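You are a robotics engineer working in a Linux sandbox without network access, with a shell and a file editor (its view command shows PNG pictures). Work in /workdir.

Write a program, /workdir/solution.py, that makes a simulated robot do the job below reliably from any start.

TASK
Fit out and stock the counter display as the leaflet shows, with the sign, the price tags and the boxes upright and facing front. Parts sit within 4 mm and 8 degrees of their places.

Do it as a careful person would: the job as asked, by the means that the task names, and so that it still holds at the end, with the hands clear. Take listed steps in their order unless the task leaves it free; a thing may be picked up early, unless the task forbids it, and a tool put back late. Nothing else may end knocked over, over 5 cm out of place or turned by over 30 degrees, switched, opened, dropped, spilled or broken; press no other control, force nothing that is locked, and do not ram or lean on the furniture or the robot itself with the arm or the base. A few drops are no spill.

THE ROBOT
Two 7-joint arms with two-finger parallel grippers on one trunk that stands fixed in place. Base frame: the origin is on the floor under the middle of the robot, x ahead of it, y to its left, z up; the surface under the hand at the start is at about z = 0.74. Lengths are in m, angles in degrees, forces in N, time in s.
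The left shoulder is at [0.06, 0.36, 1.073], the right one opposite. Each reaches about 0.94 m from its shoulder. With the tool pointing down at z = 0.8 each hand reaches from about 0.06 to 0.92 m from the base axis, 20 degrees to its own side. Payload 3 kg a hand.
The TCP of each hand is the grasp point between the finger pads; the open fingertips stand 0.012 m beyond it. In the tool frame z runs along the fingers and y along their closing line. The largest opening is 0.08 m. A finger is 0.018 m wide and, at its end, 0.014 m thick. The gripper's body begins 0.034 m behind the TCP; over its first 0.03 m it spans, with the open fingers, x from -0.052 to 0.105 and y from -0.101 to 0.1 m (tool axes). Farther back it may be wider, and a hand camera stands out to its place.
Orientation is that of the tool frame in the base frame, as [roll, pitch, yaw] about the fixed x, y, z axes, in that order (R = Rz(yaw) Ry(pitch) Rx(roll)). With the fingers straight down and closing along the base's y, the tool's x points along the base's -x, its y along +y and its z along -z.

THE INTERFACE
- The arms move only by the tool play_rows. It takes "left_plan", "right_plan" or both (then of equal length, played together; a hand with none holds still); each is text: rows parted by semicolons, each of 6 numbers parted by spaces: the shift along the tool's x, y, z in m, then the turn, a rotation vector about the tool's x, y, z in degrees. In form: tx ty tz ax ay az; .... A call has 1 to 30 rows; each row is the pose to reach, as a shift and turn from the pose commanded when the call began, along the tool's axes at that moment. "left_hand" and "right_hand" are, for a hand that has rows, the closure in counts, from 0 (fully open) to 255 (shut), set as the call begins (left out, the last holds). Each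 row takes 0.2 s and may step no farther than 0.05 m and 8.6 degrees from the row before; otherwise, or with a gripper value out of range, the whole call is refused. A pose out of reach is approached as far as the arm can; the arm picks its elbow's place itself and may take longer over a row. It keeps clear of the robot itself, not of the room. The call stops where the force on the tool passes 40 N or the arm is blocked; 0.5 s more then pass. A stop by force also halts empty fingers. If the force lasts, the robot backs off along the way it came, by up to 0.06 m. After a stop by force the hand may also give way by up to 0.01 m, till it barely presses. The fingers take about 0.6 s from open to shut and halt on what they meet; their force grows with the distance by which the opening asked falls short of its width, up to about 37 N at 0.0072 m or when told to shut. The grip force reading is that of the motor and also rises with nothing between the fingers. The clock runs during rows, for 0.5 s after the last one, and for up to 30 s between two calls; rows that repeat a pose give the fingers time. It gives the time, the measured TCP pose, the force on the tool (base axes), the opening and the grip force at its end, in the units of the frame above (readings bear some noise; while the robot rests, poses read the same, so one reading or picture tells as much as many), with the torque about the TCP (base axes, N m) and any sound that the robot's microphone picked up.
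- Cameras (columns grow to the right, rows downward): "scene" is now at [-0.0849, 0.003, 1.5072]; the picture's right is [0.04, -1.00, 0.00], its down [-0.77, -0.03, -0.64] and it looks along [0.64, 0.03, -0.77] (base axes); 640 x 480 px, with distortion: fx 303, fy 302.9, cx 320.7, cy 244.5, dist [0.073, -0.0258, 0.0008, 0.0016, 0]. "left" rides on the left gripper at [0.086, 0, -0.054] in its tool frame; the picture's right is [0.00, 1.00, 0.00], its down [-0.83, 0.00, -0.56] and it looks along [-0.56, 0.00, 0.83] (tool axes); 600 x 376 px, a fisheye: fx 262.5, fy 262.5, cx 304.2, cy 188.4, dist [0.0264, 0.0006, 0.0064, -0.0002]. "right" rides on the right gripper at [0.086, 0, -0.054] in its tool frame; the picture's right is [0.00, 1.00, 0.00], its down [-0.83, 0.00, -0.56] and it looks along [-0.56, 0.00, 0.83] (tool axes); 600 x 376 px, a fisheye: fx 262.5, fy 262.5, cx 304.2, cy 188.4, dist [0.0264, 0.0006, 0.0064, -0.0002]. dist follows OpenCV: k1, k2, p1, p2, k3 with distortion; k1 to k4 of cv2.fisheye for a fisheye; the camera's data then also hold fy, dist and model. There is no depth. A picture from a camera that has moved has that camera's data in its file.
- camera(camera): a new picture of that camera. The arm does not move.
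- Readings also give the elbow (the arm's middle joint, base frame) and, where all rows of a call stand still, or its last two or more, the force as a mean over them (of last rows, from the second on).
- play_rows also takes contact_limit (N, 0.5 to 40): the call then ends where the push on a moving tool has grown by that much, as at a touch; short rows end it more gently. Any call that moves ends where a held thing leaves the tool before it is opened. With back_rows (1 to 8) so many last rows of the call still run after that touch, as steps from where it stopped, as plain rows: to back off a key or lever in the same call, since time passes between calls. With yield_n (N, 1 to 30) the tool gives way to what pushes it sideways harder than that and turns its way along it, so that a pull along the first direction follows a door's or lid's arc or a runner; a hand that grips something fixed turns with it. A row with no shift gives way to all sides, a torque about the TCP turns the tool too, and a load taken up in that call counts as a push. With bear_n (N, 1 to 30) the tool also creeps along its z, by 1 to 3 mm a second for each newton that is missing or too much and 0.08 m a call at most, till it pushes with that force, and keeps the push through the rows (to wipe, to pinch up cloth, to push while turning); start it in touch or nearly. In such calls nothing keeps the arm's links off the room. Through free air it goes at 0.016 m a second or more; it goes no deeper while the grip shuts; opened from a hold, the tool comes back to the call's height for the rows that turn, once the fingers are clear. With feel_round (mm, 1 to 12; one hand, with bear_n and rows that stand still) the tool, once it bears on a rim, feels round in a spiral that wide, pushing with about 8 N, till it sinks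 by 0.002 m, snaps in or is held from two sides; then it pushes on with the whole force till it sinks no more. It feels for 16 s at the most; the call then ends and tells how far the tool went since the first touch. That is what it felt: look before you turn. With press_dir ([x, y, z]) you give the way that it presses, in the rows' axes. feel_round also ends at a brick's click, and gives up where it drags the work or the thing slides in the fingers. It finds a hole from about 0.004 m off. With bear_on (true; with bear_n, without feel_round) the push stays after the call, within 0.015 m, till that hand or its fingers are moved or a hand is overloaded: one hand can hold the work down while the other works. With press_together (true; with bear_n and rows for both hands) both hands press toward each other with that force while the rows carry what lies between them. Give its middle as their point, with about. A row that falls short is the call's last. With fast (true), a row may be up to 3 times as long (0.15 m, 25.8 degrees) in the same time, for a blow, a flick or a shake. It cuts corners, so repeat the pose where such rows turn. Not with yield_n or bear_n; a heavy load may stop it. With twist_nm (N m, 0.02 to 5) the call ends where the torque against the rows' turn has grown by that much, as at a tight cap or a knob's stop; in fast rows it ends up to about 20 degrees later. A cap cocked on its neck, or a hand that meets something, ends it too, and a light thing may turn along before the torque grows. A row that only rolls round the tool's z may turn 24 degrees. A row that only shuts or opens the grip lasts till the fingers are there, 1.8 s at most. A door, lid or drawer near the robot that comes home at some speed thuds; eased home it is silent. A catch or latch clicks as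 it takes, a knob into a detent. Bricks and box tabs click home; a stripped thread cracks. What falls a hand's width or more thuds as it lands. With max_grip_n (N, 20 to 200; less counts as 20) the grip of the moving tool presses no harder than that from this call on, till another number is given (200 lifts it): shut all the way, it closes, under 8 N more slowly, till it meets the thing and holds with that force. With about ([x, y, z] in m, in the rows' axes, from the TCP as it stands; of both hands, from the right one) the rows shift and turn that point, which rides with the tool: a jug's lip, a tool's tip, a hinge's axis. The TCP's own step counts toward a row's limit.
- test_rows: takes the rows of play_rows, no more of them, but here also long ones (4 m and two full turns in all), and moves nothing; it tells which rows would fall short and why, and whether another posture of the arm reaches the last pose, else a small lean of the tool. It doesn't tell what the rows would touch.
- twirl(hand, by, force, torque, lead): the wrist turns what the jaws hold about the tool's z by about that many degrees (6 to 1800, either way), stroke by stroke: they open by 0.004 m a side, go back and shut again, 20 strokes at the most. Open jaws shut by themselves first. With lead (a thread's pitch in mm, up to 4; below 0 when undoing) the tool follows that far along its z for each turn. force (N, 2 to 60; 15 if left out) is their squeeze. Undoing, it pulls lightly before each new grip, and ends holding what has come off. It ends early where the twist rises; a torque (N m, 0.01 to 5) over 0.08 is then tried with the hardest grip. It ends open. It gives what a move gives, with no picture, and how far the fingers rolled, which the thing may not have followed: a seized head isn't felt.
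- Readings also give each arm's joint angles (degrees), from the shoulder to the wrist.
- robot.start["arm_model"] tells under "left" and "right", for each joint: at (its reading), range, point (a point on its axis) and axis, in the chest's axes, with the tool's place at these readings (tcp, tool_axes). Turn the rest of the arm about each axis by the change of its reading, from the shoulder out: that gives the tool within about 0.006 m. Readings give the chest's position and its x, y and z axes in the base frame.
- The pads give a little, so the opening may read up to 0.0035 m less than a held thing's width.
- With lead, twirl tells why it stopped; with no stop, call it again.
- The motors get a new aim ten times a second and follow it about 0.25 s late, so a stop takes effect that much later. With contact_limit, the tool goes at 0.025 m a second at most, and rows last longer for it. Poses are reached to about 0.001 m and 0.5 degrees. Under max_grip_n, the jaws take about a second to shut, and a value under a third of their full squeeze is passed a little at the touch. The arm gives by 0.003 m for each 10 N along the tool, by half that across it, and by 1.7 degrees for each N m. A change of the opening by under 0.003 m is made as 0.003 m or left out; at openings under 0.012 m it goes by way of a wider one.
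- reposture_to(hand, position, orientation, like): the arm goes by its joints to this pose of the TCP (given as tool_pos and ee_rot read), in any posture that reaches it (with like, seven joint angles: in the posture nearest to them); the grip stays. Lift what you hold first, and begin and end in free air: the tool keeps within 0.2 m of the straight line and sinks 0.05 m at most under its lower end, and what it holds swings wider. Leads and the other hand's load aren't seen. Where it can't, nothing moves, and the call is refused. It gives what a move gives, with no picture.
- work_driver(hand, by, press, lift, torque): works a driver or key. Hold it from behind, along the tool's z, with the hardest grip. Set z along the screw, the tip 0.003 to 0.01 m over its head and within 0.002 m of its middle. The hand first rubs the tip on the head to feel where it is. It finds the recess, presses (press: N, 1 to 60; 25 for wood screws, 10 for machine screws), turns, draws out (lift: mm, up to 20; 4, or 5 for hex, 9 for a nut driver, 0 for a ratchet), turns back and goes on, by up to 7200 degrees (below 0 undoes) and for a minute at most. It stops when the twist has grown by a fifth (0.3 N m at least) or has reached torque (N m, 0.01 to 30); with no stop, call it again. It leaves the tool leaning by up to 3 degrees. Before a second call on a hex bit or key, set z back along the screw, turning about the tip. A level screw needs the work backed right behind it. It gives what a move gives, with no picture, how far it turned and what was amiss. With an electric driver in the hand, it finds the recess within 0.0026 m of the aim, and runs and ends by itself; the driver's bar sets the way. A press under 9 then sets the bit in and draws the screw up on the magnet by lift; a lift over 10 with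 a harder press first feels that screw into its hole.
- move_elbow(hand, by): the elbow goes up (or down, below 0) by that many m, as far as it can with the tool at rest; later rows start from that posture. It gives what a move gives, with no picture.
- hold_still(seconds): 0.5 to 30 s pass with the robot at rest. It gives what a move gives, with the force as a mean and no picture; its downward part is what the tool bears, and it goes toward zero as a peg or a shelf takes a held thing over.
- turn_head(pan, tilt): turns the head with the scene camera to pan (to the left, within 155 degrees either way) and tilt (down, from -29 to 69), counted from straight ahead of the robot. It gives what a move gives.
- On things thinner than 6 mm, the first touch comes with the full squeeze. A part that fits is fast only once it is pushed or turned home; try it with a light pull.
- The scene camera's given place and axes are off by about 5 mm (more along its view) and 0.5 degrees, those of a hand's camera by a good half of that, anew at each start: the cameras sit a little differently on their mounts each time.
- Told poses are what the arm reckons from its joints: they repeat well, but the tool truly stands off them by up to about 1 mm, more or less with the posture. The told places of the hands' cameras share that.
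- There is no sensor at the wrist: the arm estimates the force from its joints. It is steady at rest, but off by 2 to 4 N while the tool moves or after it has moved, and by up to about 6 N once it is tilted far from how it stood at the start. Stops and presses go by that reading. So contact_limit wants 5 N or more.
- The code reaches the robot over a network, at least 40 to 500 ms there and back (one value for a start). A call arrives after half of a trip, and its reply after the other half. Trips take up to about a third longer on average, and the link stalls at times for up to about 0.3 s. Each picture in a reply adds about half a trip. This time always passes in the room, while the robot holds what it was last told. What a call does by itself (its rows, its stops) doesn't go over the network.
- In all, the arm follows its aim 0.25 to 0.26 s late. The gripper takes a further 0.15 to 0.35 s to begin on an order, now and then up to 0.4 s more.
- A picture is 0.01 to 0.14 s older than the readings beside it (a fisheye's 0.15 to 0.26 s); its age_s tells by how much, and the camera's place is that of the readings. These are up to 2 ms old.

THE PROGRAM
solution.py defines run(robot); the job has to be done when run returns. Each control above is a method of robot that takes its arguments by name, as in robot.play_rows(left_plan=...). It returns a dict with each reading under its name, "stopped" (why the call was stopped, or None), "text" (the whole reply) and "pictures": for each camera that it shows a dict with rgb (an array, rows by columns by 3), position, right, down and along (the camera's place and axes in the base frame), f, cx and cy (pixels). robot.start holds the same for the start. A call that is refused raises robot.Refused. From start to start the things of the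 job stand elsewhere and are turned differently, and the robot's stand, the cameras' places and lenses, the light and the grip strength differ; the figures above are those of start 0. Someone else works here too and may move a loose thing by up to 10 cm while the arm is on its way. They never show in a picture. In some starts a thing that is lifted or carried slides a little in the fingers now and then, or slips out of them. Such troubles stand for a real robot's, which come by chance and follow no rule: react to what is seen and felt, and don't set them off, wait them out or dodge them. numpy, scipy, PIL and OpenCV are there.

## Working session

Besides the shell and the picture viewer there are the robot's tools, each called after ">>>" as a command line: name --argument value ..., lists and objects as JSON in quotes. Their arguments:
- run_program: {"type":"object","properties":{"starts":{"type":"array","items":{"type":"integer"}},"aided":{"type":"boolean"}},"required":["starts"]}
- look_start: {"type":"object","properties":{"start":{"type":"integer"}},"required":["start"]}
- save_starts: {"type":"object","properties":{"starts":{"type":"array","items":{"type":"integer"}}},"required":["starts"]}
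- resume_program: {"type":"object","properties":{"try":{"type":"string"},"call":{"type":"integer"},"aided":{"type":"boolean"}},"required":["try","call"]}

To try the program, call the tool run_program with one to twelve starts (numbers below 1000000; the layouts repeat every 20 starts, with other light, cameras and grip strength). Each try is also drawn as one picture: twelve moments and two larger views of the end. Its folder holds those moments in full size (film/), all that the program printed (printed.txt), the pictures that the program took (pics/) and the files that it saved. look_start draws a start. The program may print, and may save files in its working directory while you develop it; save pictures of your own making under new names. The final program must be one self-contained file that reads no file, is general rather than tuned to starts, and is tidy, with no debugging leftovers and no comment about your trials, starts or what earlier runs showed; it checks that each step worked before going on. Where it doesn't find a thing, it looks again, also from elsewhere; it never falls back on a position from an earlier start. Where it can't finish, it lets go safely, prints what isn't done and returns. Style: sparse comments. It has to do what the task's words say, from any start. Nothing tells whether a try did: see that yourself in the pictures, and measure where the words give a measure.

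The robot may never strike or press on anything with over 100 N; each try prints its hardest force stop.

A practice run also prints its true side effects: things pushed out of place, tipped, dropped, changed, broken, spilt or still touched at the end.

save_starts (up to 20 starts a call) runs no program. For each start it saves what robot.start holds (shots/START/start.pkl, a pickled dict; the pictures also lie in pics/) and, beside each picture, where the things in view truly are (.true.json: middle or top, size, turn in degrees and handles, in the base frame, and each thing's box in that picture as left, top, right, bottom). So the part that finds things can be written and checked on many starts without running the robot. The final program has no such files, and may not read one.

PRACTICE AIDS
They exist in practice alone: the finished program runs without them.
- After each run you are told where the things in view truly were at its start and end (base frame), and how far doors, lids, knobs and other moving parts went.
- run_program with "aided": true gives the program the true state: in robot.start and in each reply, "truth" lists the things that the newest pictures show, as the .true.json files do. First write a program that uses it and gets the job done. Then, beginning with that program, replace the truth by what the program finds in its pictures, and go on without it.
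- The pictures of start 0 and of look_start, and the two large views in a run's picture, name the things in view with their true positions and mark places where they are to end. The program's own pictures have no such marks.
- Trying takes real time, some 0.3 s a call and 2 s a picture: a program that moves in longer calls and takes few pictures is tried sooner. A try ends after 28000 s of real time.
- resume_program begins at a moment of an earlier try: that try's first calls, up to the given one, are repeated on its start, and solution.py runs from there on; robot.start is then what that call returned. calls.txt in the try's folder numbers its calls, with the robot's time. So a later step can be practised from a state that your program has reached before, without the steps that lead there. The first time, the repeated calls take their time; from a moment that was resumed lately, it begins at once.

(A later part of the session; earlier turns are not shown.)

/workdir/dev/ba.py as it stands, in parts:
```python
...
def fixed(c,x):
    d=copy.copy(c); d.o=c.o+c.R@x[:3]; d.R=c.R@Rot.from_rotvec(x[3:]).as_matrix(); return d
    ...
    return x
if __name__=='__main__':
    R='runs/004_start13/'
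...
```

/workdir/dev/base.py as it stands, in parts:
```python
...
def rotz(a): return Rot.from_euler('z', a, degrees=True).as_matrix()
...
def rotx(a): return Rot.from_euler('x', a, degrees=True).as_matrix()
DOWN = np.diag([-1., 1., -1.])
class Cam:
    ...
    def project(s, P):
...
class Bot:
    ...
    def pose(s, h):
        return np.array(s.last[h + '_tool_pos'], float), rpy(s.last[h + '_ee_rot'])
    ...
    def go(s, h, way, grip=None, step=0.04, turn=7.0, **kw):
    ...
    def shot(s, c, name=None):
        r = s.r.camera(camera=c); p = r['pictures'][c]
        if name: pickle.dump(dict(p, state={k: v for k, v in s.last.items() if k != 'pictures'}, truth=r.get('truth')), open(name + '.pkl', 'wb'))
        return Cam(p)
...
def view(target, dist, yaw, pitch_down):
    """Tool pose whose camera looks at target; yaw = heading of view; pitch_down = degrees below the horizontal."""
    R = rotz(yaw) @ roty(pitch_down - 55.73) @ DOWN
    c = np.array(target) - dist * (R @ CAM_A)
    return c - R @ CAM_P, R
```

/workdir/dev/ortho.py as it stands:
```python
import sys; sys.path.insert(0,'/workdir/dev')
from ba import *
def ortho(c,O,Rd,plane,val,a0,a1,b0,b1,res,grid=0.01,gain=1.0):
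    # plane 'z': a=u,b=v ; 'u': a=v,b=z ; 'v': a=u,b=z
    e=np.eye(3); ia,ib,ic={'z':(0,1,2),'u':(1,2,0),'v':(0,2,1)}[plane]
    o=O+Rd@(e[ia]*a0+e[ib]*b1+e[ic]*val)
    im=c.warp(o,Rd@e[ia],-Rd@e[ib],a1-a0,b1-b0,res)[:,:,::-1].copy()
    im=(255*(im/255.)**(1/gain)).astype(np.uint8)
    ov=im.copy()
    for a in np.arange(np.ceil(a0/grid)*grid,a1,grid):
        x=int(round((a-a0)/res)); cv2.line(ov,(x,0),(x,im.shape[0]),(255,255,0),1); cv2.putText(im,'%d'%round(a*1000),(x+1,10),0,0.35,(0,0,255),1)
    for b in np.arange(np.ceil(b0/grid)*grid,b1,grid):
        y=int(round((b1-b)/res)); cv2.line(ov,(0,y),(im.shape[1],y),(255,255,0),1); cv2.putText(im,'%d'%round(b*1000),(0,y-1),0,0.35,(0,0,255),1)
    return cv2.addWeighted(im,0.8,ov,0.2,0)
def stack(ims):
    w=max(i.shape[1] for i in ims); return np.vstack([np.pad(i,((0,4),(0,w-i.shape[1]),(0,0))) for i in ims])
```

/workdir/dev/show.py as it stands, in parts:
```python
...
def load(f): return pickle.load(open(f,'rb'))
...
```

View /workdir/tmp/a.png

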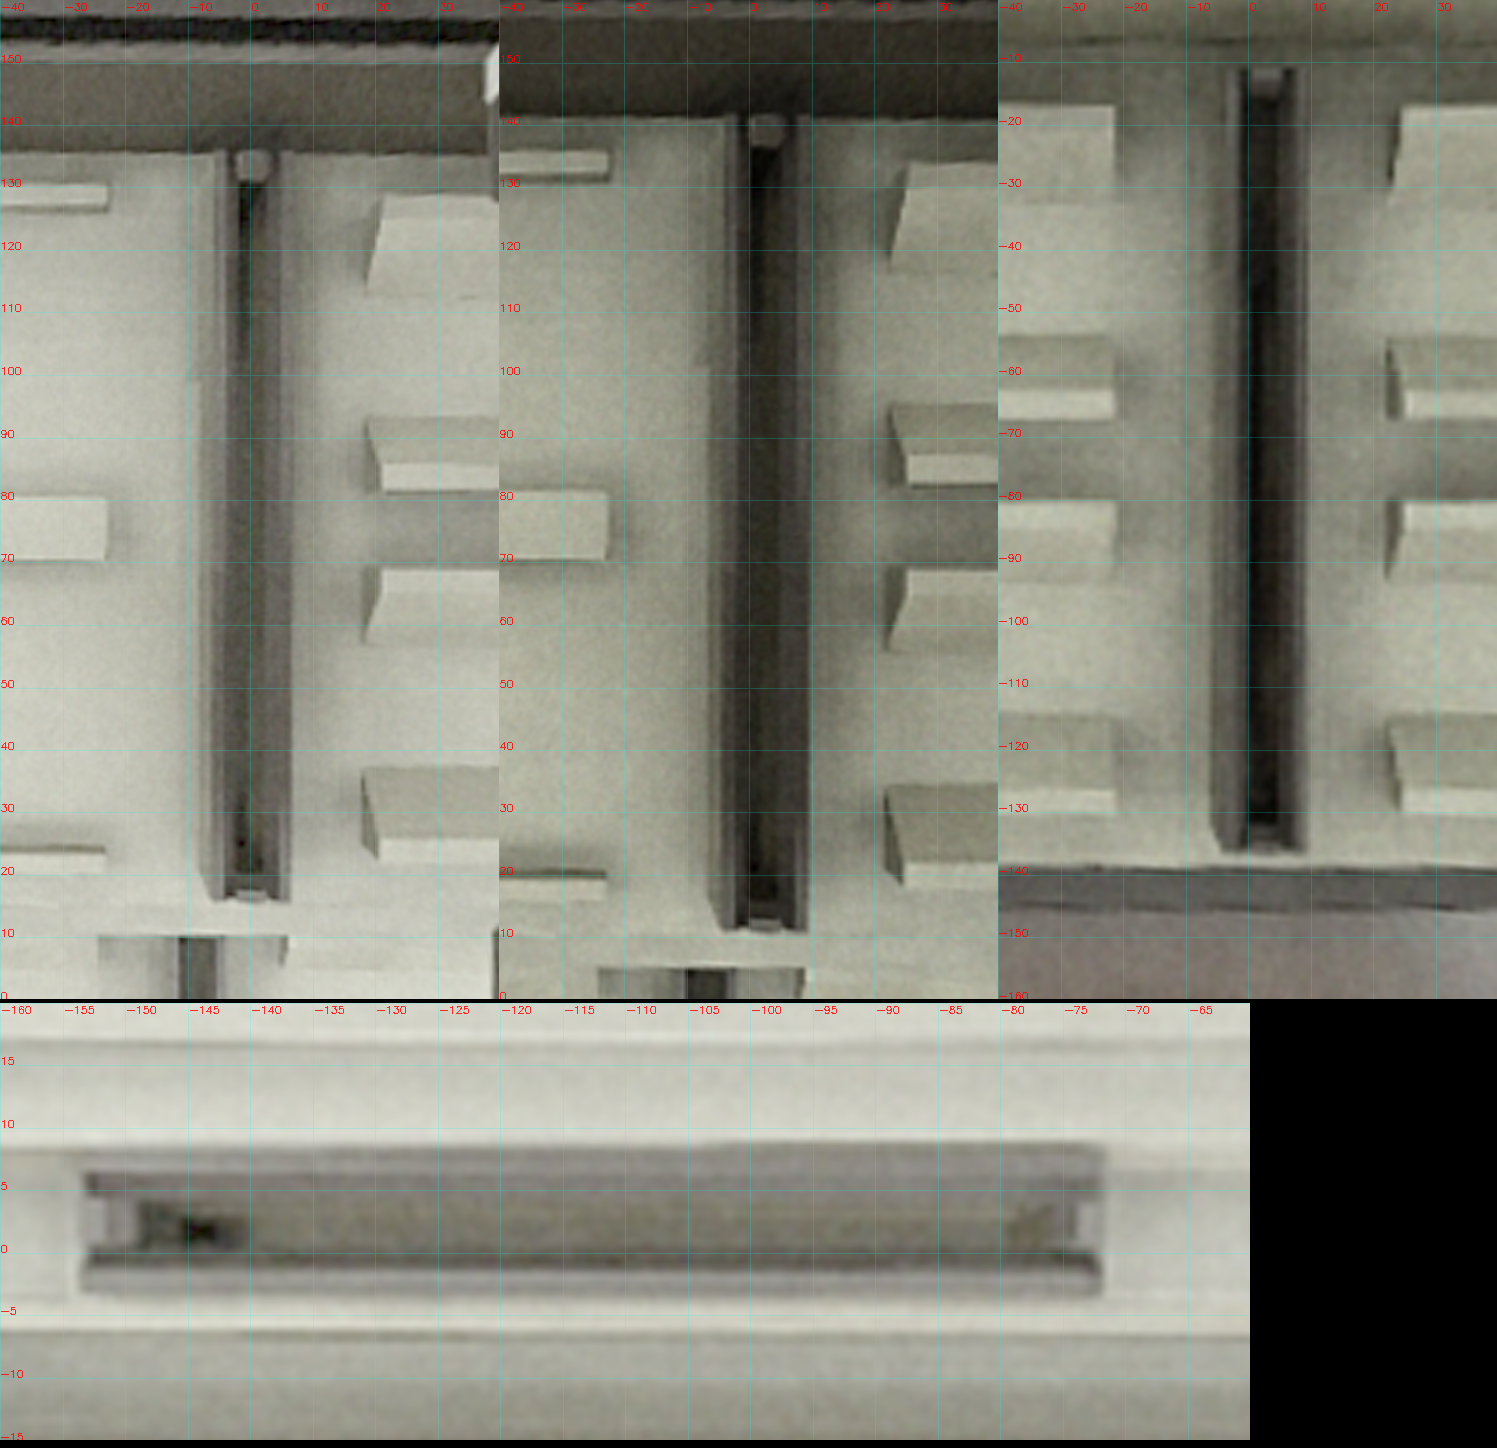

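```bash
cd /workdir; cat > dev/fitdisp.py <<'E'
import sys; sys.path.insert(0,'/workdir/dev')
from ortho import *
from scipy.ndimage import map_coordinates, gaussian_filter1d
P0=dict(zl=25,zu=85,zt=70,zb=5, dw=5.8, dl=59.5, dh=15, vl=-74, vu=75, tl=40.5, tw=5.4, tu=113, tvu=2.3, tvl=-147, th=15, sl=104.5, sw=5.5, sv=146, sh=30,
        W=218, Wi=215, wh=30, wl=64, f0=-141, f1=-4, f2=8, f3=151, BW=222, B0=-153.5,B1=153.5,
        c0=23,c1=203,ch=8, cin=6.5, cout=56, rmid=5.2, rout=58, rin=55, rh=3,ct=4.5,cb=14)
def boxes(p):
    g=type('g',(),p); B=[]
    def b(u0,u1,v0,v1,z0,z1,k): B.append((np.array([min(u0,u1),min(v0,v1),z0])/1e3,np.array([max(u0,u1),max(v0,v1),z1])/1e3,k))
    b(-g.dw,g.dw,g.vl-g.dl,g.vl+g.dl,g.zl,g.zl+g.dh,'dark'); b(-g.dw,g.dw,g.vu-g.dl,g.vu+g.dl,g.zu,g.zu+g.dh,'dark')
    b(-g.sl,g.sl,g.sv-g.sw,g.sv+g.sw,g.zu,g.zu+g.sh,'dark')
    for s in(-1,1):
        b(s*g.tu-g.tl,s*g.tu+g.tl,g.tvu-g.tw,g.tvu+g.tw,g.zt,g.zt+g.th,'dark'); b(s*g.tu-g.tl,s*g.tu+g.tl,g.tvl-g.tw,g.tvl+g.tw,g.zb,g.zb+g.th,'dark')
        b(s*g.Wi,s*g.W,g.vl-g.wl,g.vl+g.wl,g.zl,g.zl+g.wh,'light'); b(s*g.Wi,s*g.W,g.vu-g.wl,g.vu+g.wl,g.zu,g.zu+g.wh,'light')
    b(-g.BW,g.BW,g.B0,g.B1,0,g.zb,'base'); b(-g.W,g.W,g.f0,g.f1,g.zb,g.zl,'light'); b(-g.W,g.W,g.f1,g.f3,g.zb,g.zt,'light'); b(-g.W,g.W,g.f2,g.f3,g.zt,g.zu,'light')
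    return B
def edges(B):
    E=[]
    for bi,(lo,hi,k) in enumerate(B):
        for a in range(3):
            b,c=(a+1)%3,(a+2)%3
            for sb in(-1,1):
                for sc in(-1,1):
                    p=lo.copy(); p[b]=hi[b] if sb>0 else lo[b]; p[c]=hi[c] if sc>0 else lo[c]; q=p.copy(); q[a]=hi[a]
                    E.append((p,q,np.eye(3)[b]*sb,np.eye(3)[c]*sc,k,bi))
    return E
def occluded(P,o,B):
    d=o-P; hit=np.zeros(len(P),bool)
    with np.errstate(all='ignore'):
        for lo,hi,k in B:
            t0=(lo+3e-4-P)/d;t1=(hi-3e-4-P)/d
            a=np.minimum(t0,t1).max(1);b=np.maximum(t0,t1).min(1)
            hit|=(a<b)&(b>0)&(a<1)
    return hit
def okmask(uv):
    x,y=uv.T
    return (np.hypot(x-304,y-188)<280)&(y>6)&(y<335)&~((y>248)&(((x>80)&(x<222))|((x>385)&(x<525))))
def measure(c,O,Rd,B,rng):
    E=edges(B); o=Rd.T@(c.o-O); g=cv2.GaussianBlur(c.rgb.astype(np.float32).mean(2),(0,0),0.6); out=[]
    for ei,(p,q,n1,n2,k,bi) in enumerate(E):
        f1,f2=(o-p)@n1>0,(o-p)@n2>0
        if f1==f2: continue
        L=np.linalg.norm(q-p)
        if L<0.008: continue
        n=int(L/0.004); t=np.linspace(0.002/L,1-0.002/L,n); P=p+t[:,None]*(q-p)
        W=P@Rd.T+O; uv=c.project(W); tg=c.project(W+Rd@(q-p)/L*1e-4)-uv; ln=np.linalg.norm(tg,axis=1); tg/=ln[:,None]; nr=tg[:,::-1]*[1,-1]
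        ow=c.project(W+Rd@(n1+n2)*1e-4)-uv; nr*=np.sign((ow*nr).sum(1))[:,None]
        ok=okmask(uv)&~occluded(P,o,B)&(ln>0.03)
        if not ok.any(): continue
        s=np.arange(-rng-1,rng+1.01,0.25); X=uv[:,None]+s[None,:,None]*nr[:,None]
        pr=map_coordinates(g,[X[...,1],X[...,0]],order=1,mode='nearest'); gr=gaussian_filter1d(pr,2,axis=1,order=1)*4
        if k=='light': gr=abs(gr)
        j=gr[:,4:-4].argmax(1)+4; i=np.arange(n); a,b,cc=gr[i,j-1],gr[i,j],gr[i,j+1]
        off=s[j]+0.25*0.5*(a-cc)/np.minimum(a-2*b+cc,-1e-6)
        ok&=(b>8)&(j>4)&(j<len(s)-5)
        for m in np.where(ok)[0]: out.append((ei,t[m],*(uv[m]+off[m]*nr[m]),*nr[m],{'dark':1,'light':0,'base':1}[k]))
    return np.array(out)
def draw(c,O,Rd,B,sc=3):
    im=cv2.resize(c.rgb[:,:,::-1],None,fx=sc,fy=sc,interpolation=cv2.INTER_CUBIC); o=Rd.T@(c.o-O)
    for p,q,n1,n2,k,bi in edges(B):
        P=p+np.linspace(0,1,int(np.linalg.norm(q-p)/0.003)+2)[:,None]*(q-p); P=P[~occluded(P,o,B)]
        for u in (c.project(P@Rd.T+O)+0.5)*sc-0.5: cv2.circle(im,(int(round(u[0])),int(round(u[1]))),1,(0,0,255),-1)
    return im[::-1,::-1]
if __name__=='__main__':
    idx=[0,1,2,3,4,5,6,7,9,10,11,12,13,14,15,22,23,24,25,26,27,28]
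    cams=[Cam(load('runs/004_start13/v%02d.pkl'%i)) for i in idx]
    keys=[k for k in P0 if k not in('c0','c1','ch','cin','cout','rmid','rout','rin','rh','ct','cb')]
    nk=len(keys); nv=len(cams)
    x=np.r_[np.zeros(nk),np.zeros(4),np.zeros(12),np.zeros(3*nv),0]
    def un(x):
        p=dict(P0); p.update({k:P0[k]+v for k,v in zip(keys,x)}); y=x[nk:]
        O=np.array([0.599,0.038,0.74])+y[:3]/1e3; Rd=rotz(-87+y[3]); cs=[]
        for n,(i,c) in enumerate(zip(idx,cams)):
            e=y[4:10] if i<22 else y[10:16]; d=fixed(c,np.r_[e[:3]/1e3,np.radians(e[3:])]); d.o=d.o+y[16+3*n:19+3*n]/1e3; cs.append(d)
        return p,O,Rd,cs
    sig=np.r_[np.full(nk,3),0.5,0.5,0.3,0.4,[2.5]*3,[.3]*3,[2.5]*3,[.3]*3,np.full(3*nv,0.4),0.5]
    sig[keys.index('B0')]=sig[keys.index('B1')]=sig[keys.index('BW')]=0.3
    for it,rng in enumerate((6,4,3,2,1.5)):
        p,O,Rd,cs=un(x); B=boxes(p); M=[measure(c,O,Rd,B,rng) for c in cs]
        def res(x):
            p,O,Rd,cs=un(x); E=edges(boxes(p)); A=np.array([e[0] for e in E]);Q=np.array([e[1] for e in E]); r=[]
            for c,m in zip(cs,M):
                ei=m[:,0].astype(int); P=A[ei]+m[:,1:2]*(Q[ei]-A[ei]); r.append(((c.project(P@Rd.T+O)-m[:,2:4])*m[:,4:6]).sum(1)+x[-1]*m[:,6])
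            return np.concatenate(r)
        for _ in range(4):
            r=res(x); J=np.array([(res(x+np.eye(len(x))[k]*0.01)-r)/0.01 for k in range(len(x))]).T if _==0 else J
            w=1/(1+(r/(rng/4))**2)/1.5**2
            x=x-np.linalg.solve(J.T@(J*w[:,None])+np.diag(1/sig**2),J.T@(w*r)+x/sig**2)
        print(it,len(r),np.median(abs(r)))
    p,O,Rd,cs=un(x); print({k:round(float(p[k]),2) for k in keys}); print(np.round(x[nk:nk+16],2),x[-1]); print(np.round(x[nk+16:-1].reshape(-1,3),1).tolist())
    pickle.dump((p,O,Rd,dict(zip(idx,cs)),x[nk+4:nk+16]),open('dev/fit4.pkl','wb'))
    cv2.imwrite('tmp/a.png',draw(cs[2],O,Rd,boxes(p),2.5))
E
time python3 dev/fitdisp.py
```

```text
0 12866 0.553778525842971
1 12840 0.3842503488838279
2 12177 0.32166744619843485
3 11720 0.2727007108012044
4 11349 0.2547820620245709
{'zl': 24.14, 'zu': 85.72, 'zt': 70.03, 'zb': 8.59, 'dw': 6.48, 'dl': 59.97, 'dh': 16.51, 'vl': -73.14, 'vu': 74.91, 'tl': 41.21, 'tw': 6.27, 'tu': 112.59, 'tvu': 2.19, 'tvl': -145.61, 'th': 15.37, 'sl': 104.9, 'sw': 5.93, 'sv': 147.12, 'sh': 28.49, 'W': 221.85, 'Wi': 218.48, 'wh': 30.94, 'wl': 63.84, 'f0': -140.04, 'f1': -3.99, 'f2': 8.27, 'f3': 153.22, 'BW': 222.13, 'B0': -153.53, 'B1': 153.5}
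[ 0.1  -0.15  0.19 -0.01 -0.64  0.96 -1.59  0.06  0.03 -0.03  1.87 -0.83
  6.35 -0.24  0.   -0.12] -0.47544923812243883
[[-0.1, 1.1, -0.1], [-0.2, 0.0, -0.1], [0.3, -0.4, -0.9], [-0.3, 0.4, -0.6], [-0.0, 0.4, -0.1], [-1.0, -0.6, 0.4], [0.1, 0.5, -0.0], [-0.3, 1.4, 0.3], [0.8, 0.1, 0.6], [-0.1, -0.2, 0.2], [0.1, -0.2, 0.4], [0.4, -0.3, -0.0], [-0.5, -0.1, -0.0], [0.4, -0.5, -0.3], [0.4, 0.3, 0.2], [-0.0, -0.0, -0.0], [0.3, -0.1, -0.3], [-0.5, -0.2, 0.1], [-0.6, -0.3, 0.3], [0.1, -0.7, 0.0], [0.4, -0.4, -0.2], [0.4, -0.3, -0.1]]
real	0m8.771s
user	0m9.090s
sys	0m0.179s
```

View /workdir/tmp/a.png

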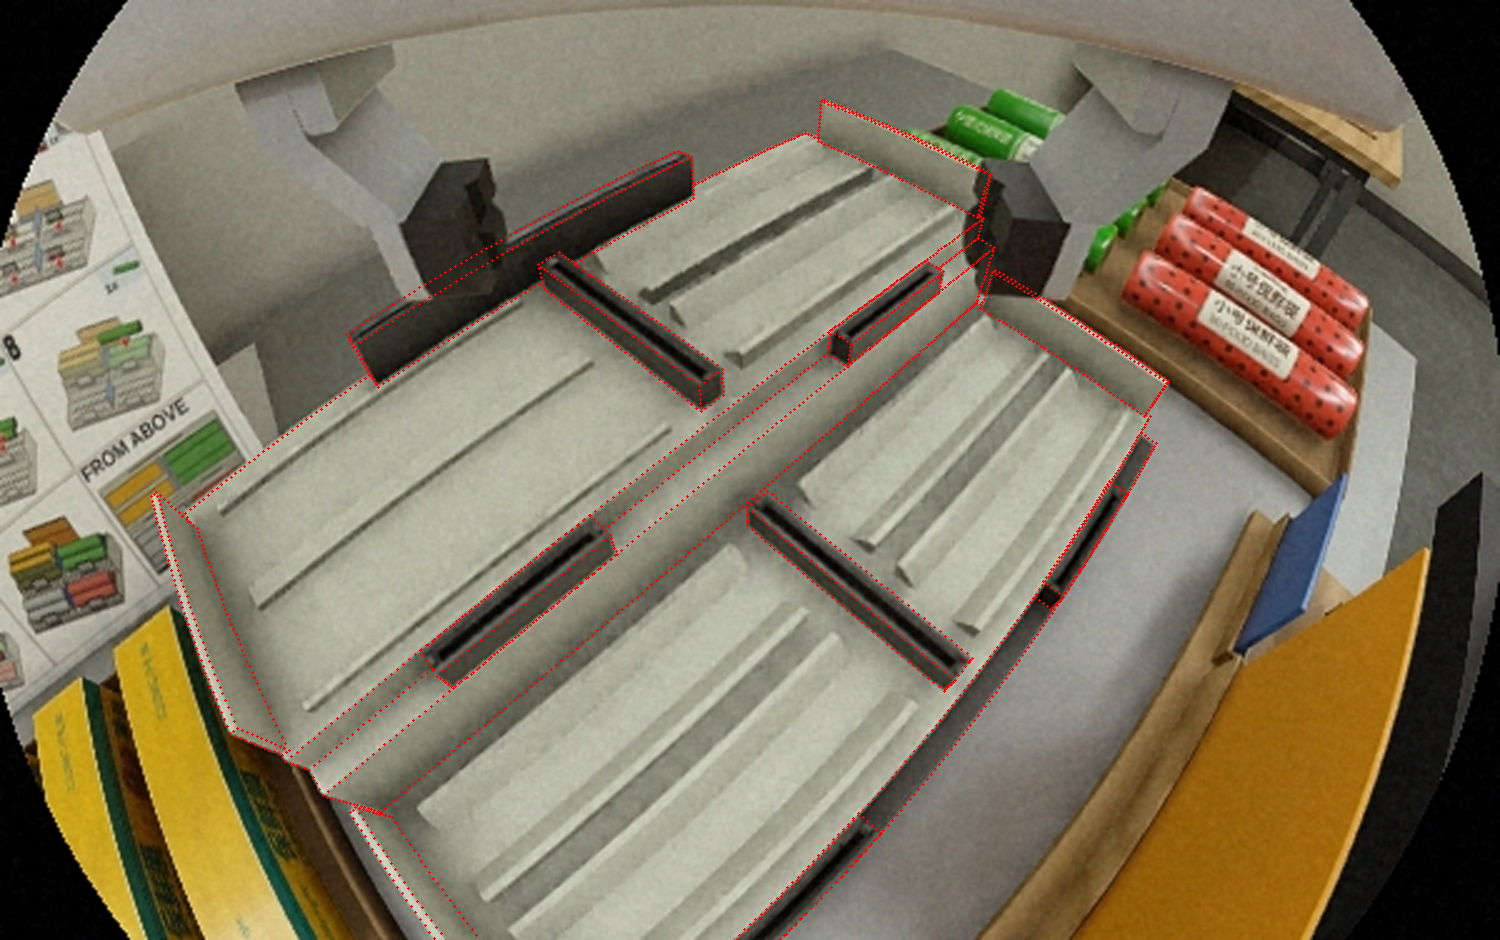

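```bash
cd /workdir; cat dev/base.py > solution.py; cat >> solution.py <<'E'

def run(robot):
    b = Bot(robot)
    P=np.array([0.55,-0.12,1.05])
    b.go('right', [(P, DOWN)], grip=108)
    b.go('left', [view(P+[0,0,0.05],0.33,-90,5)], step=0.048, turn=8.3)
    b.shot('left','h0')
    b.go('right', [(P, rotz(-90)@DOWN)])
    b.shot('left','h1')
    b.go('left', [view(P+[0,0,0.0],0.2,-90,0)])
    b.shot('left','h2')
    b.go('right', [(P, rotz(90)@DOWN)], turn=8.3) if 0 else None
    b.go('left', [view(P+[0,0,0.05],0.33,-90,5)])
    b.go('right', [(P, rotz(0)@DOWN)])
    b.go('right', [(P, rotx(60)@DOWN)])
    b.shot('left','h3')
    b.shot('scene','h4')
E
```

```text
(no output)
```

>>> run_program --starts '[13]'

```text
start 13: the program ran to its end; ended at 16 s after 12 calls; force stops 0; side effects: none; picture: runs/005_start13/film.png
truly, at the start (base frame, m): counter display middle [0.599, 0.038, 0.797], turned -87.0 degrees; white price tag middle [0.298, -0.023, 0.779], turned -90.0 degrees; red price tag middle [0.297, 0.197, 0.779], turned -90.0 degrees; yellow price tag middle [0.298, -0.133, 0.779], turned -90.0 degrees; green price tag middle [0.297, 0.087, 0.779], turned -90.0 degrees; shelf divider middle [0.355, 0.207, 0.784], turned -90.0 degrees; shelf divider middle [0.356, -0.143, 0.784], turned -90.0 degrees; header sign middle [0.356, 0.032, 0.825], turned -90.0 degrees; mini cling film roll middle [0.408, 0.356, 0.767], turned 1.0 degrees; mini cling film roll middle [0.409, 0.444, 0.767], turned -3.0 degrees; mini cling film roll middle [0.41, 0.532, 0.767], turned 0.0 degrees; mini cling film box middle [0.633, 0.333, 0.766], turned 0.0 degrees; mini cling film box middle [0.634, 0.408, 0.766], turned -2.0 degrees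; mini cling film box middle [0.635, 0.483, 0.766], turned 0.0 degrees; mini cling film box middle [0.635, 0.558, 0.766], turned -2.0 degrees; snack bag roll middle [0.445, -0.329, 0.767], turned -175.0 degrees
truly, at the end (base frame, m): counter display middle [0.599, 0.038, 0.797], turned -87.0 degrees; white price tag middle [0.298, -0.023, 0.779], turned -90.0 degrees; red price tag middle [0.297, 0.197, 0.779], turned -90.0 degrees; yellow price tag middle [0.298, -0.133, 0.779], turned -90.0 degrees; green price tag middle [0.297, 0.087, 0.779], turned -90.0 degrees; shelf divider middle [0.355, 0.207, 0.784], turned -90.0 degrees; shelf divider middle [0.356, -0.143, 0.784], turned -90.0 degrees; header sign middle [0.356, 0.032, 0.825], turned -90.0 degrees; mini cling film roll middle [0.408, 0.356, 0.767], turned 1.0 degrees; mini cling film roll middle [0.409, 0.444, 0.767], turned -3.0 degrees; mini cling film roll middle [0.41, 0.532, 0.767], turned 0.0 degrees; mini cling film box middle [0.633, 0.333, 0.766], turned 0.0 degrees; mini cling film box middle [0.634, 0.408, 0.766], turned -2.0 degrees; mini cling film box middle [0.635, 0.483, 0.766], turned 0.0 degrees; mini cling film box middle [0.635, 0.558, 0.766], turned -2.0 degrees; snack bag roll middle [0.445, -0.329, 0.767], turned -175.0 degrees
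right to [ 0.55 -0.12  1.05] err mm [0.3 0.2 0.6] deg [-0.1 -0.1  0. ] None [0.1, -1.9, 2.0] [11.2, 1.1, 14.9, 120.4, -0.4, 58.7, 26.4] 0.046 t 1.4
left to [0.55   0.1125 1.1612] err mm [ 0.6 -0.3 -0.4] deg [ 0.2 -0.  -0.1] None [2.4, -0.7, 0.4] [20.6, -8.8, -6.3, 124.4, 56.1, 62.9, -102.3] 0.08 t 4.5
right to [ 0.55 -0.12  1.05] err mm [0.  0.6 0.1] deg [ 0.  -0.2 -0.1] None [1.0, -0.4, 0.3] [12.0, 0.8, 14.2, 120.8, -0.1, 58.3, 116.3] 0.046 t 7.8
left to [ 0.55   -0.0131  1.0907] err mm [-1.1  0.2  0.3] deg [-0.2 -0.1 -0.2] None [1.2, 0.9, 1.0] [27.4, 3.1, 0.9, 121.8, 71.6, 50.1, -109.4] 0.08 t 9.3
left to [0.55   0.1125 1.1612] err mm [-0.3  0.6 -0.8] deg [-0.1  0.2  0.3] None [1.1, -0.6, 0.2] [19.7, -8.7, -5.7, 124.3, 56.3, 63.5, -102.2] 0.08 t 10.7
right to [ 0.55 -0.12  1.05] err mm [0.2 0.2 0. ] deg [-0.  -0.1  0.2] None [-0.3, 0.1, 0.9] [11.5, 1.0, 14.7, 120.6, -0.3, 58.6, 26.2] 0.046 t 13.9
right to [ 0.55 -0.12  1.05] err mm [-0.3 -0.7  0.5] deg [0.2 0.2 0.1] None [-1.0, -0.8, -1.5] [6.2, 0.0, 5.3, 131.5, 73.3, 62.5, -34.5] 0.046 t 16.2
```

```bash
cd /workdir; python3 -c "
import sys; sys.path.insert(0,'dev')
from ortho import *
e=load('dev/fit4.pkl')[4][:6]; e=np.r_[e[:3]/1e3,np.radians(e[3:])]
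C=lambda n: fixed(Cam(load('runs/005_start13/%s.pkl'%n)),e)
O=np.array([0.55,-0.12,1.05]);Rd=np.eye(3)
a=ortho(C('h0'),O,Rd,'v',0.0,-0.13,0.1,-0.03,0.25,0.0004,grid=0.02)
b=ortho(C('h1'),O,Rd,'v',0.0,-0.13,0.13,-0.03,0.25,0.0004,grid=0.02)
c=ortho(C('h3'),O,Rd,'v',0.0,-0.13,0.1,-0.03,0.25,0.0004,grid=0.02)[:,:500]
d=ortho(C('h2'),O,Rd,'v',0.009,-0.12,0.12,-0.02,0.07,0.00014,grid=0.01)
cv2.imwrite('tmp/a.png',stack([np.hstack([a,b,c]),d]))
"
```

```text
(no output)
```

View /workdir/tmp/a.png

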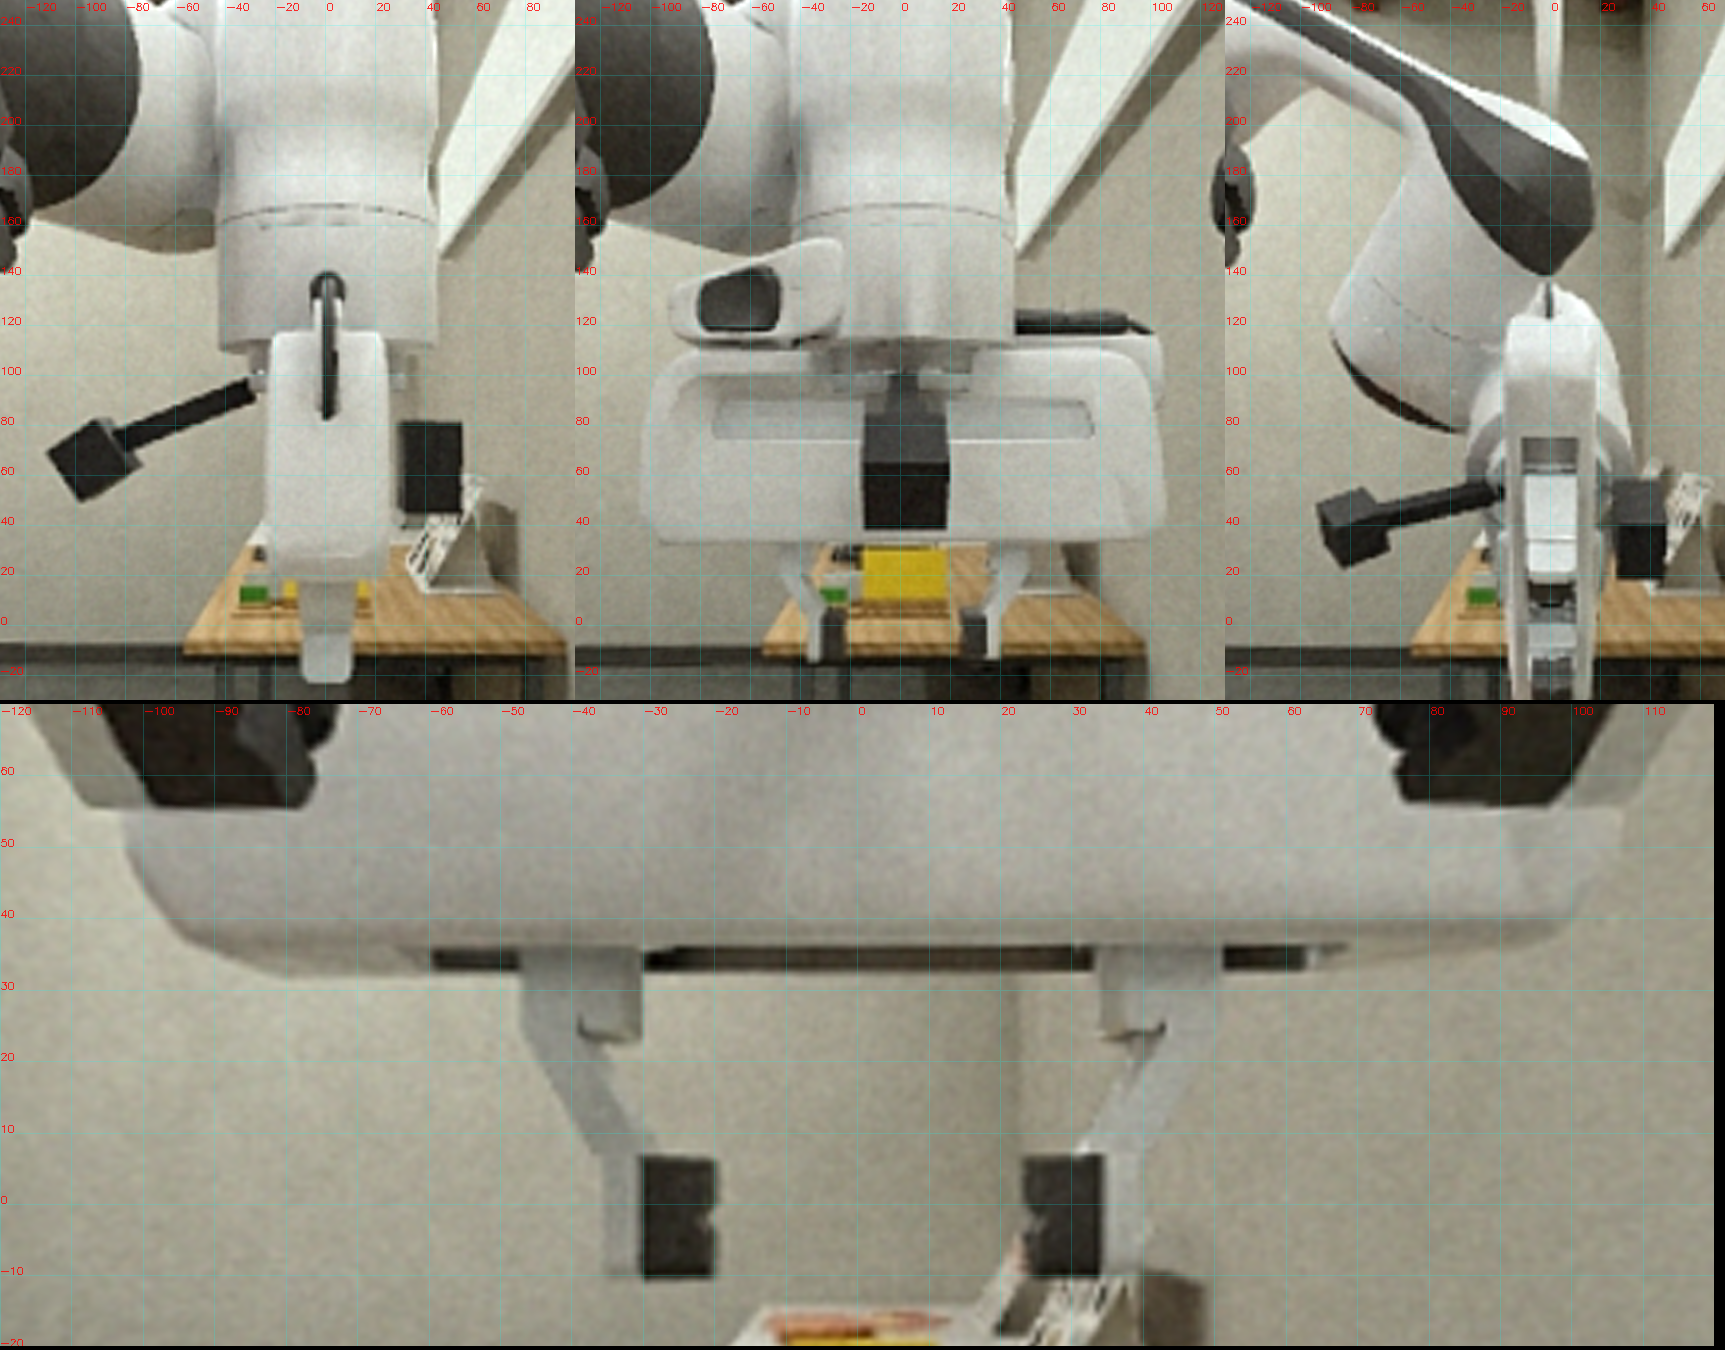

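```bash
cd /workdir; python3 -c "
import sys; sys.path.insert(0,'dev')
from ortho import *
p,O,Rd,C,e=load('dev/fit4.pkl')
r=0.0001
a=ortho(C[5],O,Rd,'u',0.0225,0.005,0.145,0.078,0.102,r,grid=0.005)
b=ortho(C[3],O,Rd,'u',0.0225,0.005,0.145,0.078,0.102,r,grid=0.005)
c=ortho(C[6],O,Rd,'u',0.0225,-0.145,-0.005,0.018,0.042,r,grid=0.005)
c2=ortho(C[24],O,Rd,'u',-0.0225,-0.145,-0.005,0.018,0.042,r,grid=0.005)
d=ortho(C[24],O,Rd,'u',-0.0225,0.005,0.145,0.078,0.097,r,grid=0.005)
d2=ortho(C[5],O,Rd,'u',-0.0225,0.005,0.145,0.078,0.097,r,grid=0.005)
f=ortho(C[10],O,Rd,'z',0.032,-0.23,0.02,-0.095,-0.055,0.00018,grid=0.01)
cv2.imwrite('tmp/a.png',stack([a,b,c,c2,d,d2,f]))
"
```

```text
(no output)
```

View /workdir/tmp/a.png

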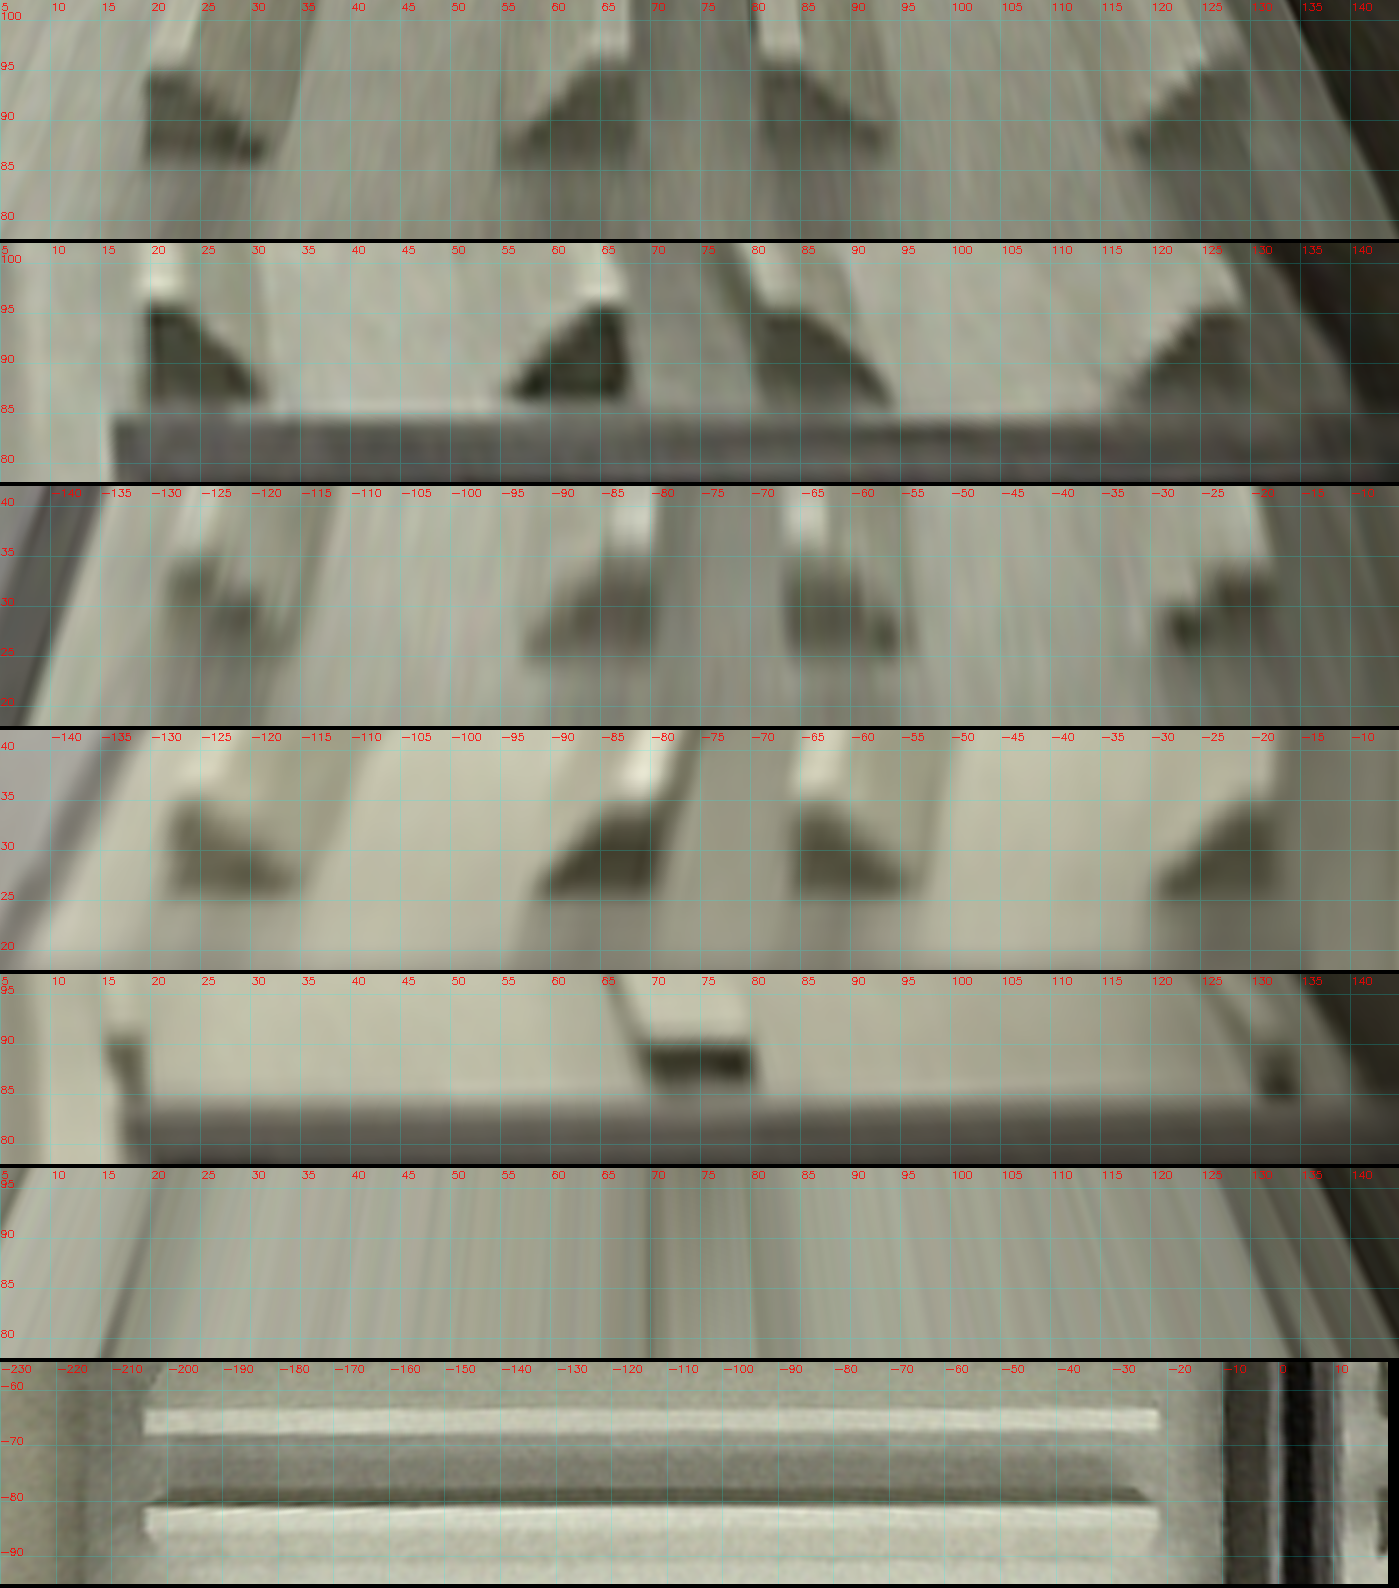

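```bash
cd /workdir; cat dev/base.py > solution.py; cat >> solution.py <<'E'

def run(robot):
    b = Bot(robot)
    O=np.array([0.599,0.038,0.74]); Rd=rotz(-87)
    D=lambda u,v,z: O+Rd@np.array([u,v,z])/1000
    L='left'
    b.go('right', [((0.4,-0.45,1.15), DOWN)])
    R=rotz(3)@DOWN
    def probe(u,v,z0,z1,R,name,grip=None):
        b.go(L,[(D(u,v,z0),R)],grip=grip)
        r=b.go(L,[(D(u,v,z1),R)],step=0.002,contact_limit=5)
        p=Rd.T@(b.pose(L)[0]-O)*1000
        print('PROBE',name,np.round(p,1),r['stopped'],r['left_ft_force'])
        b.go(L,[(D(u,v,z0),R)])
    b.go(L,[(D(-200,60,180),R)],grip=255)
    probe(-215,45,135,110,R,'tip')
    for d in (12,14.5,16,18,20,23):
        probe(-218.5+d,45,135,98,R,'finger %.1f'%d)
    R2=rotz(-87)@DOWN
    b.go(L,[(D(-220,45,160),R2)])
    for d in (8,10,12):
        probe(-218.5+d,45,135,98,R2,'side %.1f'%d)
    b.go(L,[(D(-200,45,160),R)])
    b.go(L,[(D(-200,45,108),R)])
    r=b.go(L,[(D(-225,45,108),R)],step=0.002,contact_limit=20)
    print('PUSH',Rd.T@(b.pose(L)[0]-O)*1000, r['text'])
    b.go(L,[(D(-190,45,200),R)])
E
```

```text
(no output)
```

>>> run_program --starts '[13]' --aided true

```text
start 13: the program ran to its end; ended at 65 s after 37 calls; force stops 0; side effects: none; picture: runs/006_start13/film.png
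truly, at the start (base frame, m): counter display middle [0.599, 0.038, 0.797], turned -87.0 degrees; white price tag middle [0.298, -0.023, 0.779], turned -90.0 degrees; red price tag middle [0.297, 0.197, 0.779], turned -90.0 degrees; yellow price tag middle [0.298, -0.133, 0.779], turned -90.0 degrees; green price tag middle [0.297, 0.087, 0.779], turned -90.0 degrees; shelf divider middle [0.355, 0.207, 0.784], turned -90.0 degrees; shelf divider middle [0.356, -0.143, 0.784], turned -90.0 degrees; header sign middle [0.356, 0.032, 0.825], turned -90.0 degrees; mini cling film roll middle [0.408, 0.356, 0.767], turned 1.0 degrees; mini cling film roll middle [0.409, 0.444, 0.767], turned -3.0 degrees; mini cling film roll middle [0.41, 0.532, 0.767], turned 0.0 degrees; mini cling film box middle [0.633, 0.333, 0.766], turned 0.0 degrees; mini cling film box middle [0.634, 0.408, 0.766], turned -2.0 degrees; mini cling film box middle [0.635, 0.483, 0.766], turned 0.0 degrees; mini cling film box middle [0.635, 0.558, 0.766], turned -2.0 degrees; snack bag roll middle [0.445, -0.329, 0.767], turned -175.0 degrees
truly, at the end (base frame, m): counter display middle [0.599, 0.038, 0.797], turned -87.0 degrees; white price tag middle [0.298, -0.023, 0.779], turned -90.0 degrees; red price tag middle [0.297, 0.197, 0.779], turned -90.0 degrees; yellow price tag middle [0.298, -0.133, 0.779], turned -90.0 degrees; green price tag middle [0.297, 0.087, 0.779], turned -90.0 degrees; shelf divider middle [0.355, 0.207, 0.784], turned -90.0 degrees; shelf divider middle [0.356, -0.143, 0.784], turned -90.0 degrees; header sign middle [0.356, 0.032, 0.825], turned -90.0 degrees; mini cling film roll middle [0.408, 0.356, 0.767], turned 1.0 degrees; mini cling film roll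 middle [0.409, 0.444, 0.767], turned -3.0 degrees; mini cling film roll middle [0.41, 0.532, 0.767], turned 0.0 degrees; mini cling film box middle [0.633, 0.333, 0.766], turned 0.0 degrees; mini cling film box middle [0.634, 0.408, 0.766], turned -2.0 degrees; mini cling film box middle [0.635, 0.483, 0.766], turned 0.0 degrees; mini cling film box middle [0.635, 0.558, 0.766], turned -2.0 degrees; snack bag roll middle [0.445, -0.329, 0.767], turned -175.0 degrees
 on the row's line, as far along as the tool got [0.2, -0.7, 0.4]
left to [0.633  0.2486 0.875 ] err mm [ 0.1  0.8 -0.4] deg [0.4 0.3 0. ] None [0.3, 0.3, 0.0] [-5.5, 22.8, 16.4, 120.4, -10.1, 37.5, -69.2] 0.0 t 51.4
left to [0.6331 0.2466 0.875 ] err mm [-0.2  0.2  0.2] deg [-0.1 -0.3  0. ] None [-1.1, 0.8, 1.2] [-4.9, 23.1, 16.3, 119.8, -10.5, 38.6, -68.6] 0.0 t 52.2
left to [0.6331 0.2466 0.838 ] err mm [ 0.1 -0.3  0.3] deg [ 0.  -0.2 -0. ] None [-0.2, 1.8, 0.7] [-3.9, 27.5, 15.0, 119.5, -12.5, 34.6, -67.2] 0.0 t 56.5
PROBE side 12.0 [-206.2   45.1   98.3] None [-0.2, 1.8, 0.7]
left to [0.6331 0.2466 0.875 ] err mm [-0.3  0.1 -0.6] deg [-0.1  0.3  0.1] None [-1.0, -0.3, -1.3] [-5.4, 23.1, 16.7, 120.0, -10.1, 38.2, -69.0] 0.0 t 57.3
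left to [0.6335 0.2401 0.9   ] err mm [ 0.3 -0.2  0.2] deg [-0.2  0.1 -0. ] None [0.9, 0.9, 0.3] [8.9, 19.6, 2.9, 119.5, -1.3, 40.7, 15.7] 0.0 t 60.5
left to [0.6335 0.2401 0.848 ] err mm [-0.1  0.8  0.4] deg [ 0.2 -0.1 -0.1] None [-0.3, 0.0, 0.9] [9.3, 25.5, 2.5, 119.5, -2.2, 35.2, 16.2] 0.0 t 61.4
left to [0.6322 0.265  0.848 ] err mm [  0.5 -20.2   1.5] deg [-0.  -0.  -0.2] stopped in row 9 (left hand): the force on the tool changed by as much as was asked; the commanded pose now lies on the row's line, as far along as the tool got [-0.6, -2.6, 2.8] [8.7, 25.1, 2.6, 120.0, -1.9, 34.9, 15.4] 0.0 t 63.9
PUSH [-204.75286606   44.47689107  109.5       ] t: 63.9
left_tool_pos: [0.6327, 0.2448, 0.8495]
left_ee_rot: [-180.0, 0.0, -177.2]
left_ft_force: [-0.6, -2.6, 2.8]
left_torque: [-0.04, -0.05, 0.03]
left_opening: 0.0
left_grasp_force: 29.0
left_joint angles: [8.7, 25.1, 2.6, 120.0, -1.9, 34.9, 15.4]
left_elbow: [0.266, 0.3251, 1.3241]
right_tool_pos: [0.401, -0.449, 1.1499]
right_ee_rot: [-180.0, 0.0, -180.0]
right_ft_force: [0.0, 0.2, 0.3]
right_torque: [-0.06, 0.23, -0.06]
right_opening: 0.08
right_grasp_force: 0.1
right_joint angles: [-2.8, -38.2, -9.5, 142.1, -6.0, 75.8, -8.8]
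right_elbow: [-0.0717, -0.3668, 1.3721]
left joints allow a turn about the tool's z of: [260.0, -140.0]
chest position: [-0.0, -0.0001, 1.0731]
chest axes: [[1.0, 0.0, 0.0], [0.0, 1.0, 0.0001], [0.0, -0.0001, 1.0]]
head pan, tilt: [2.5, 50.6]
stopped in row 9 (left hand): the force on the tool changed by as much as was asked; the commanded pose now lies on the row's line, as far along as the tool got
left to [0.634  0.2301 0.94  ] err mm [-0.2 -0.1 -1.8] deg [-0.1  0.2  0.2] None [0.1, 1.2, -1.4] [9.6, 16.1, 3.3, 118.2, -1.3, 45.5, 16.9] 0.0 t 65.0
```

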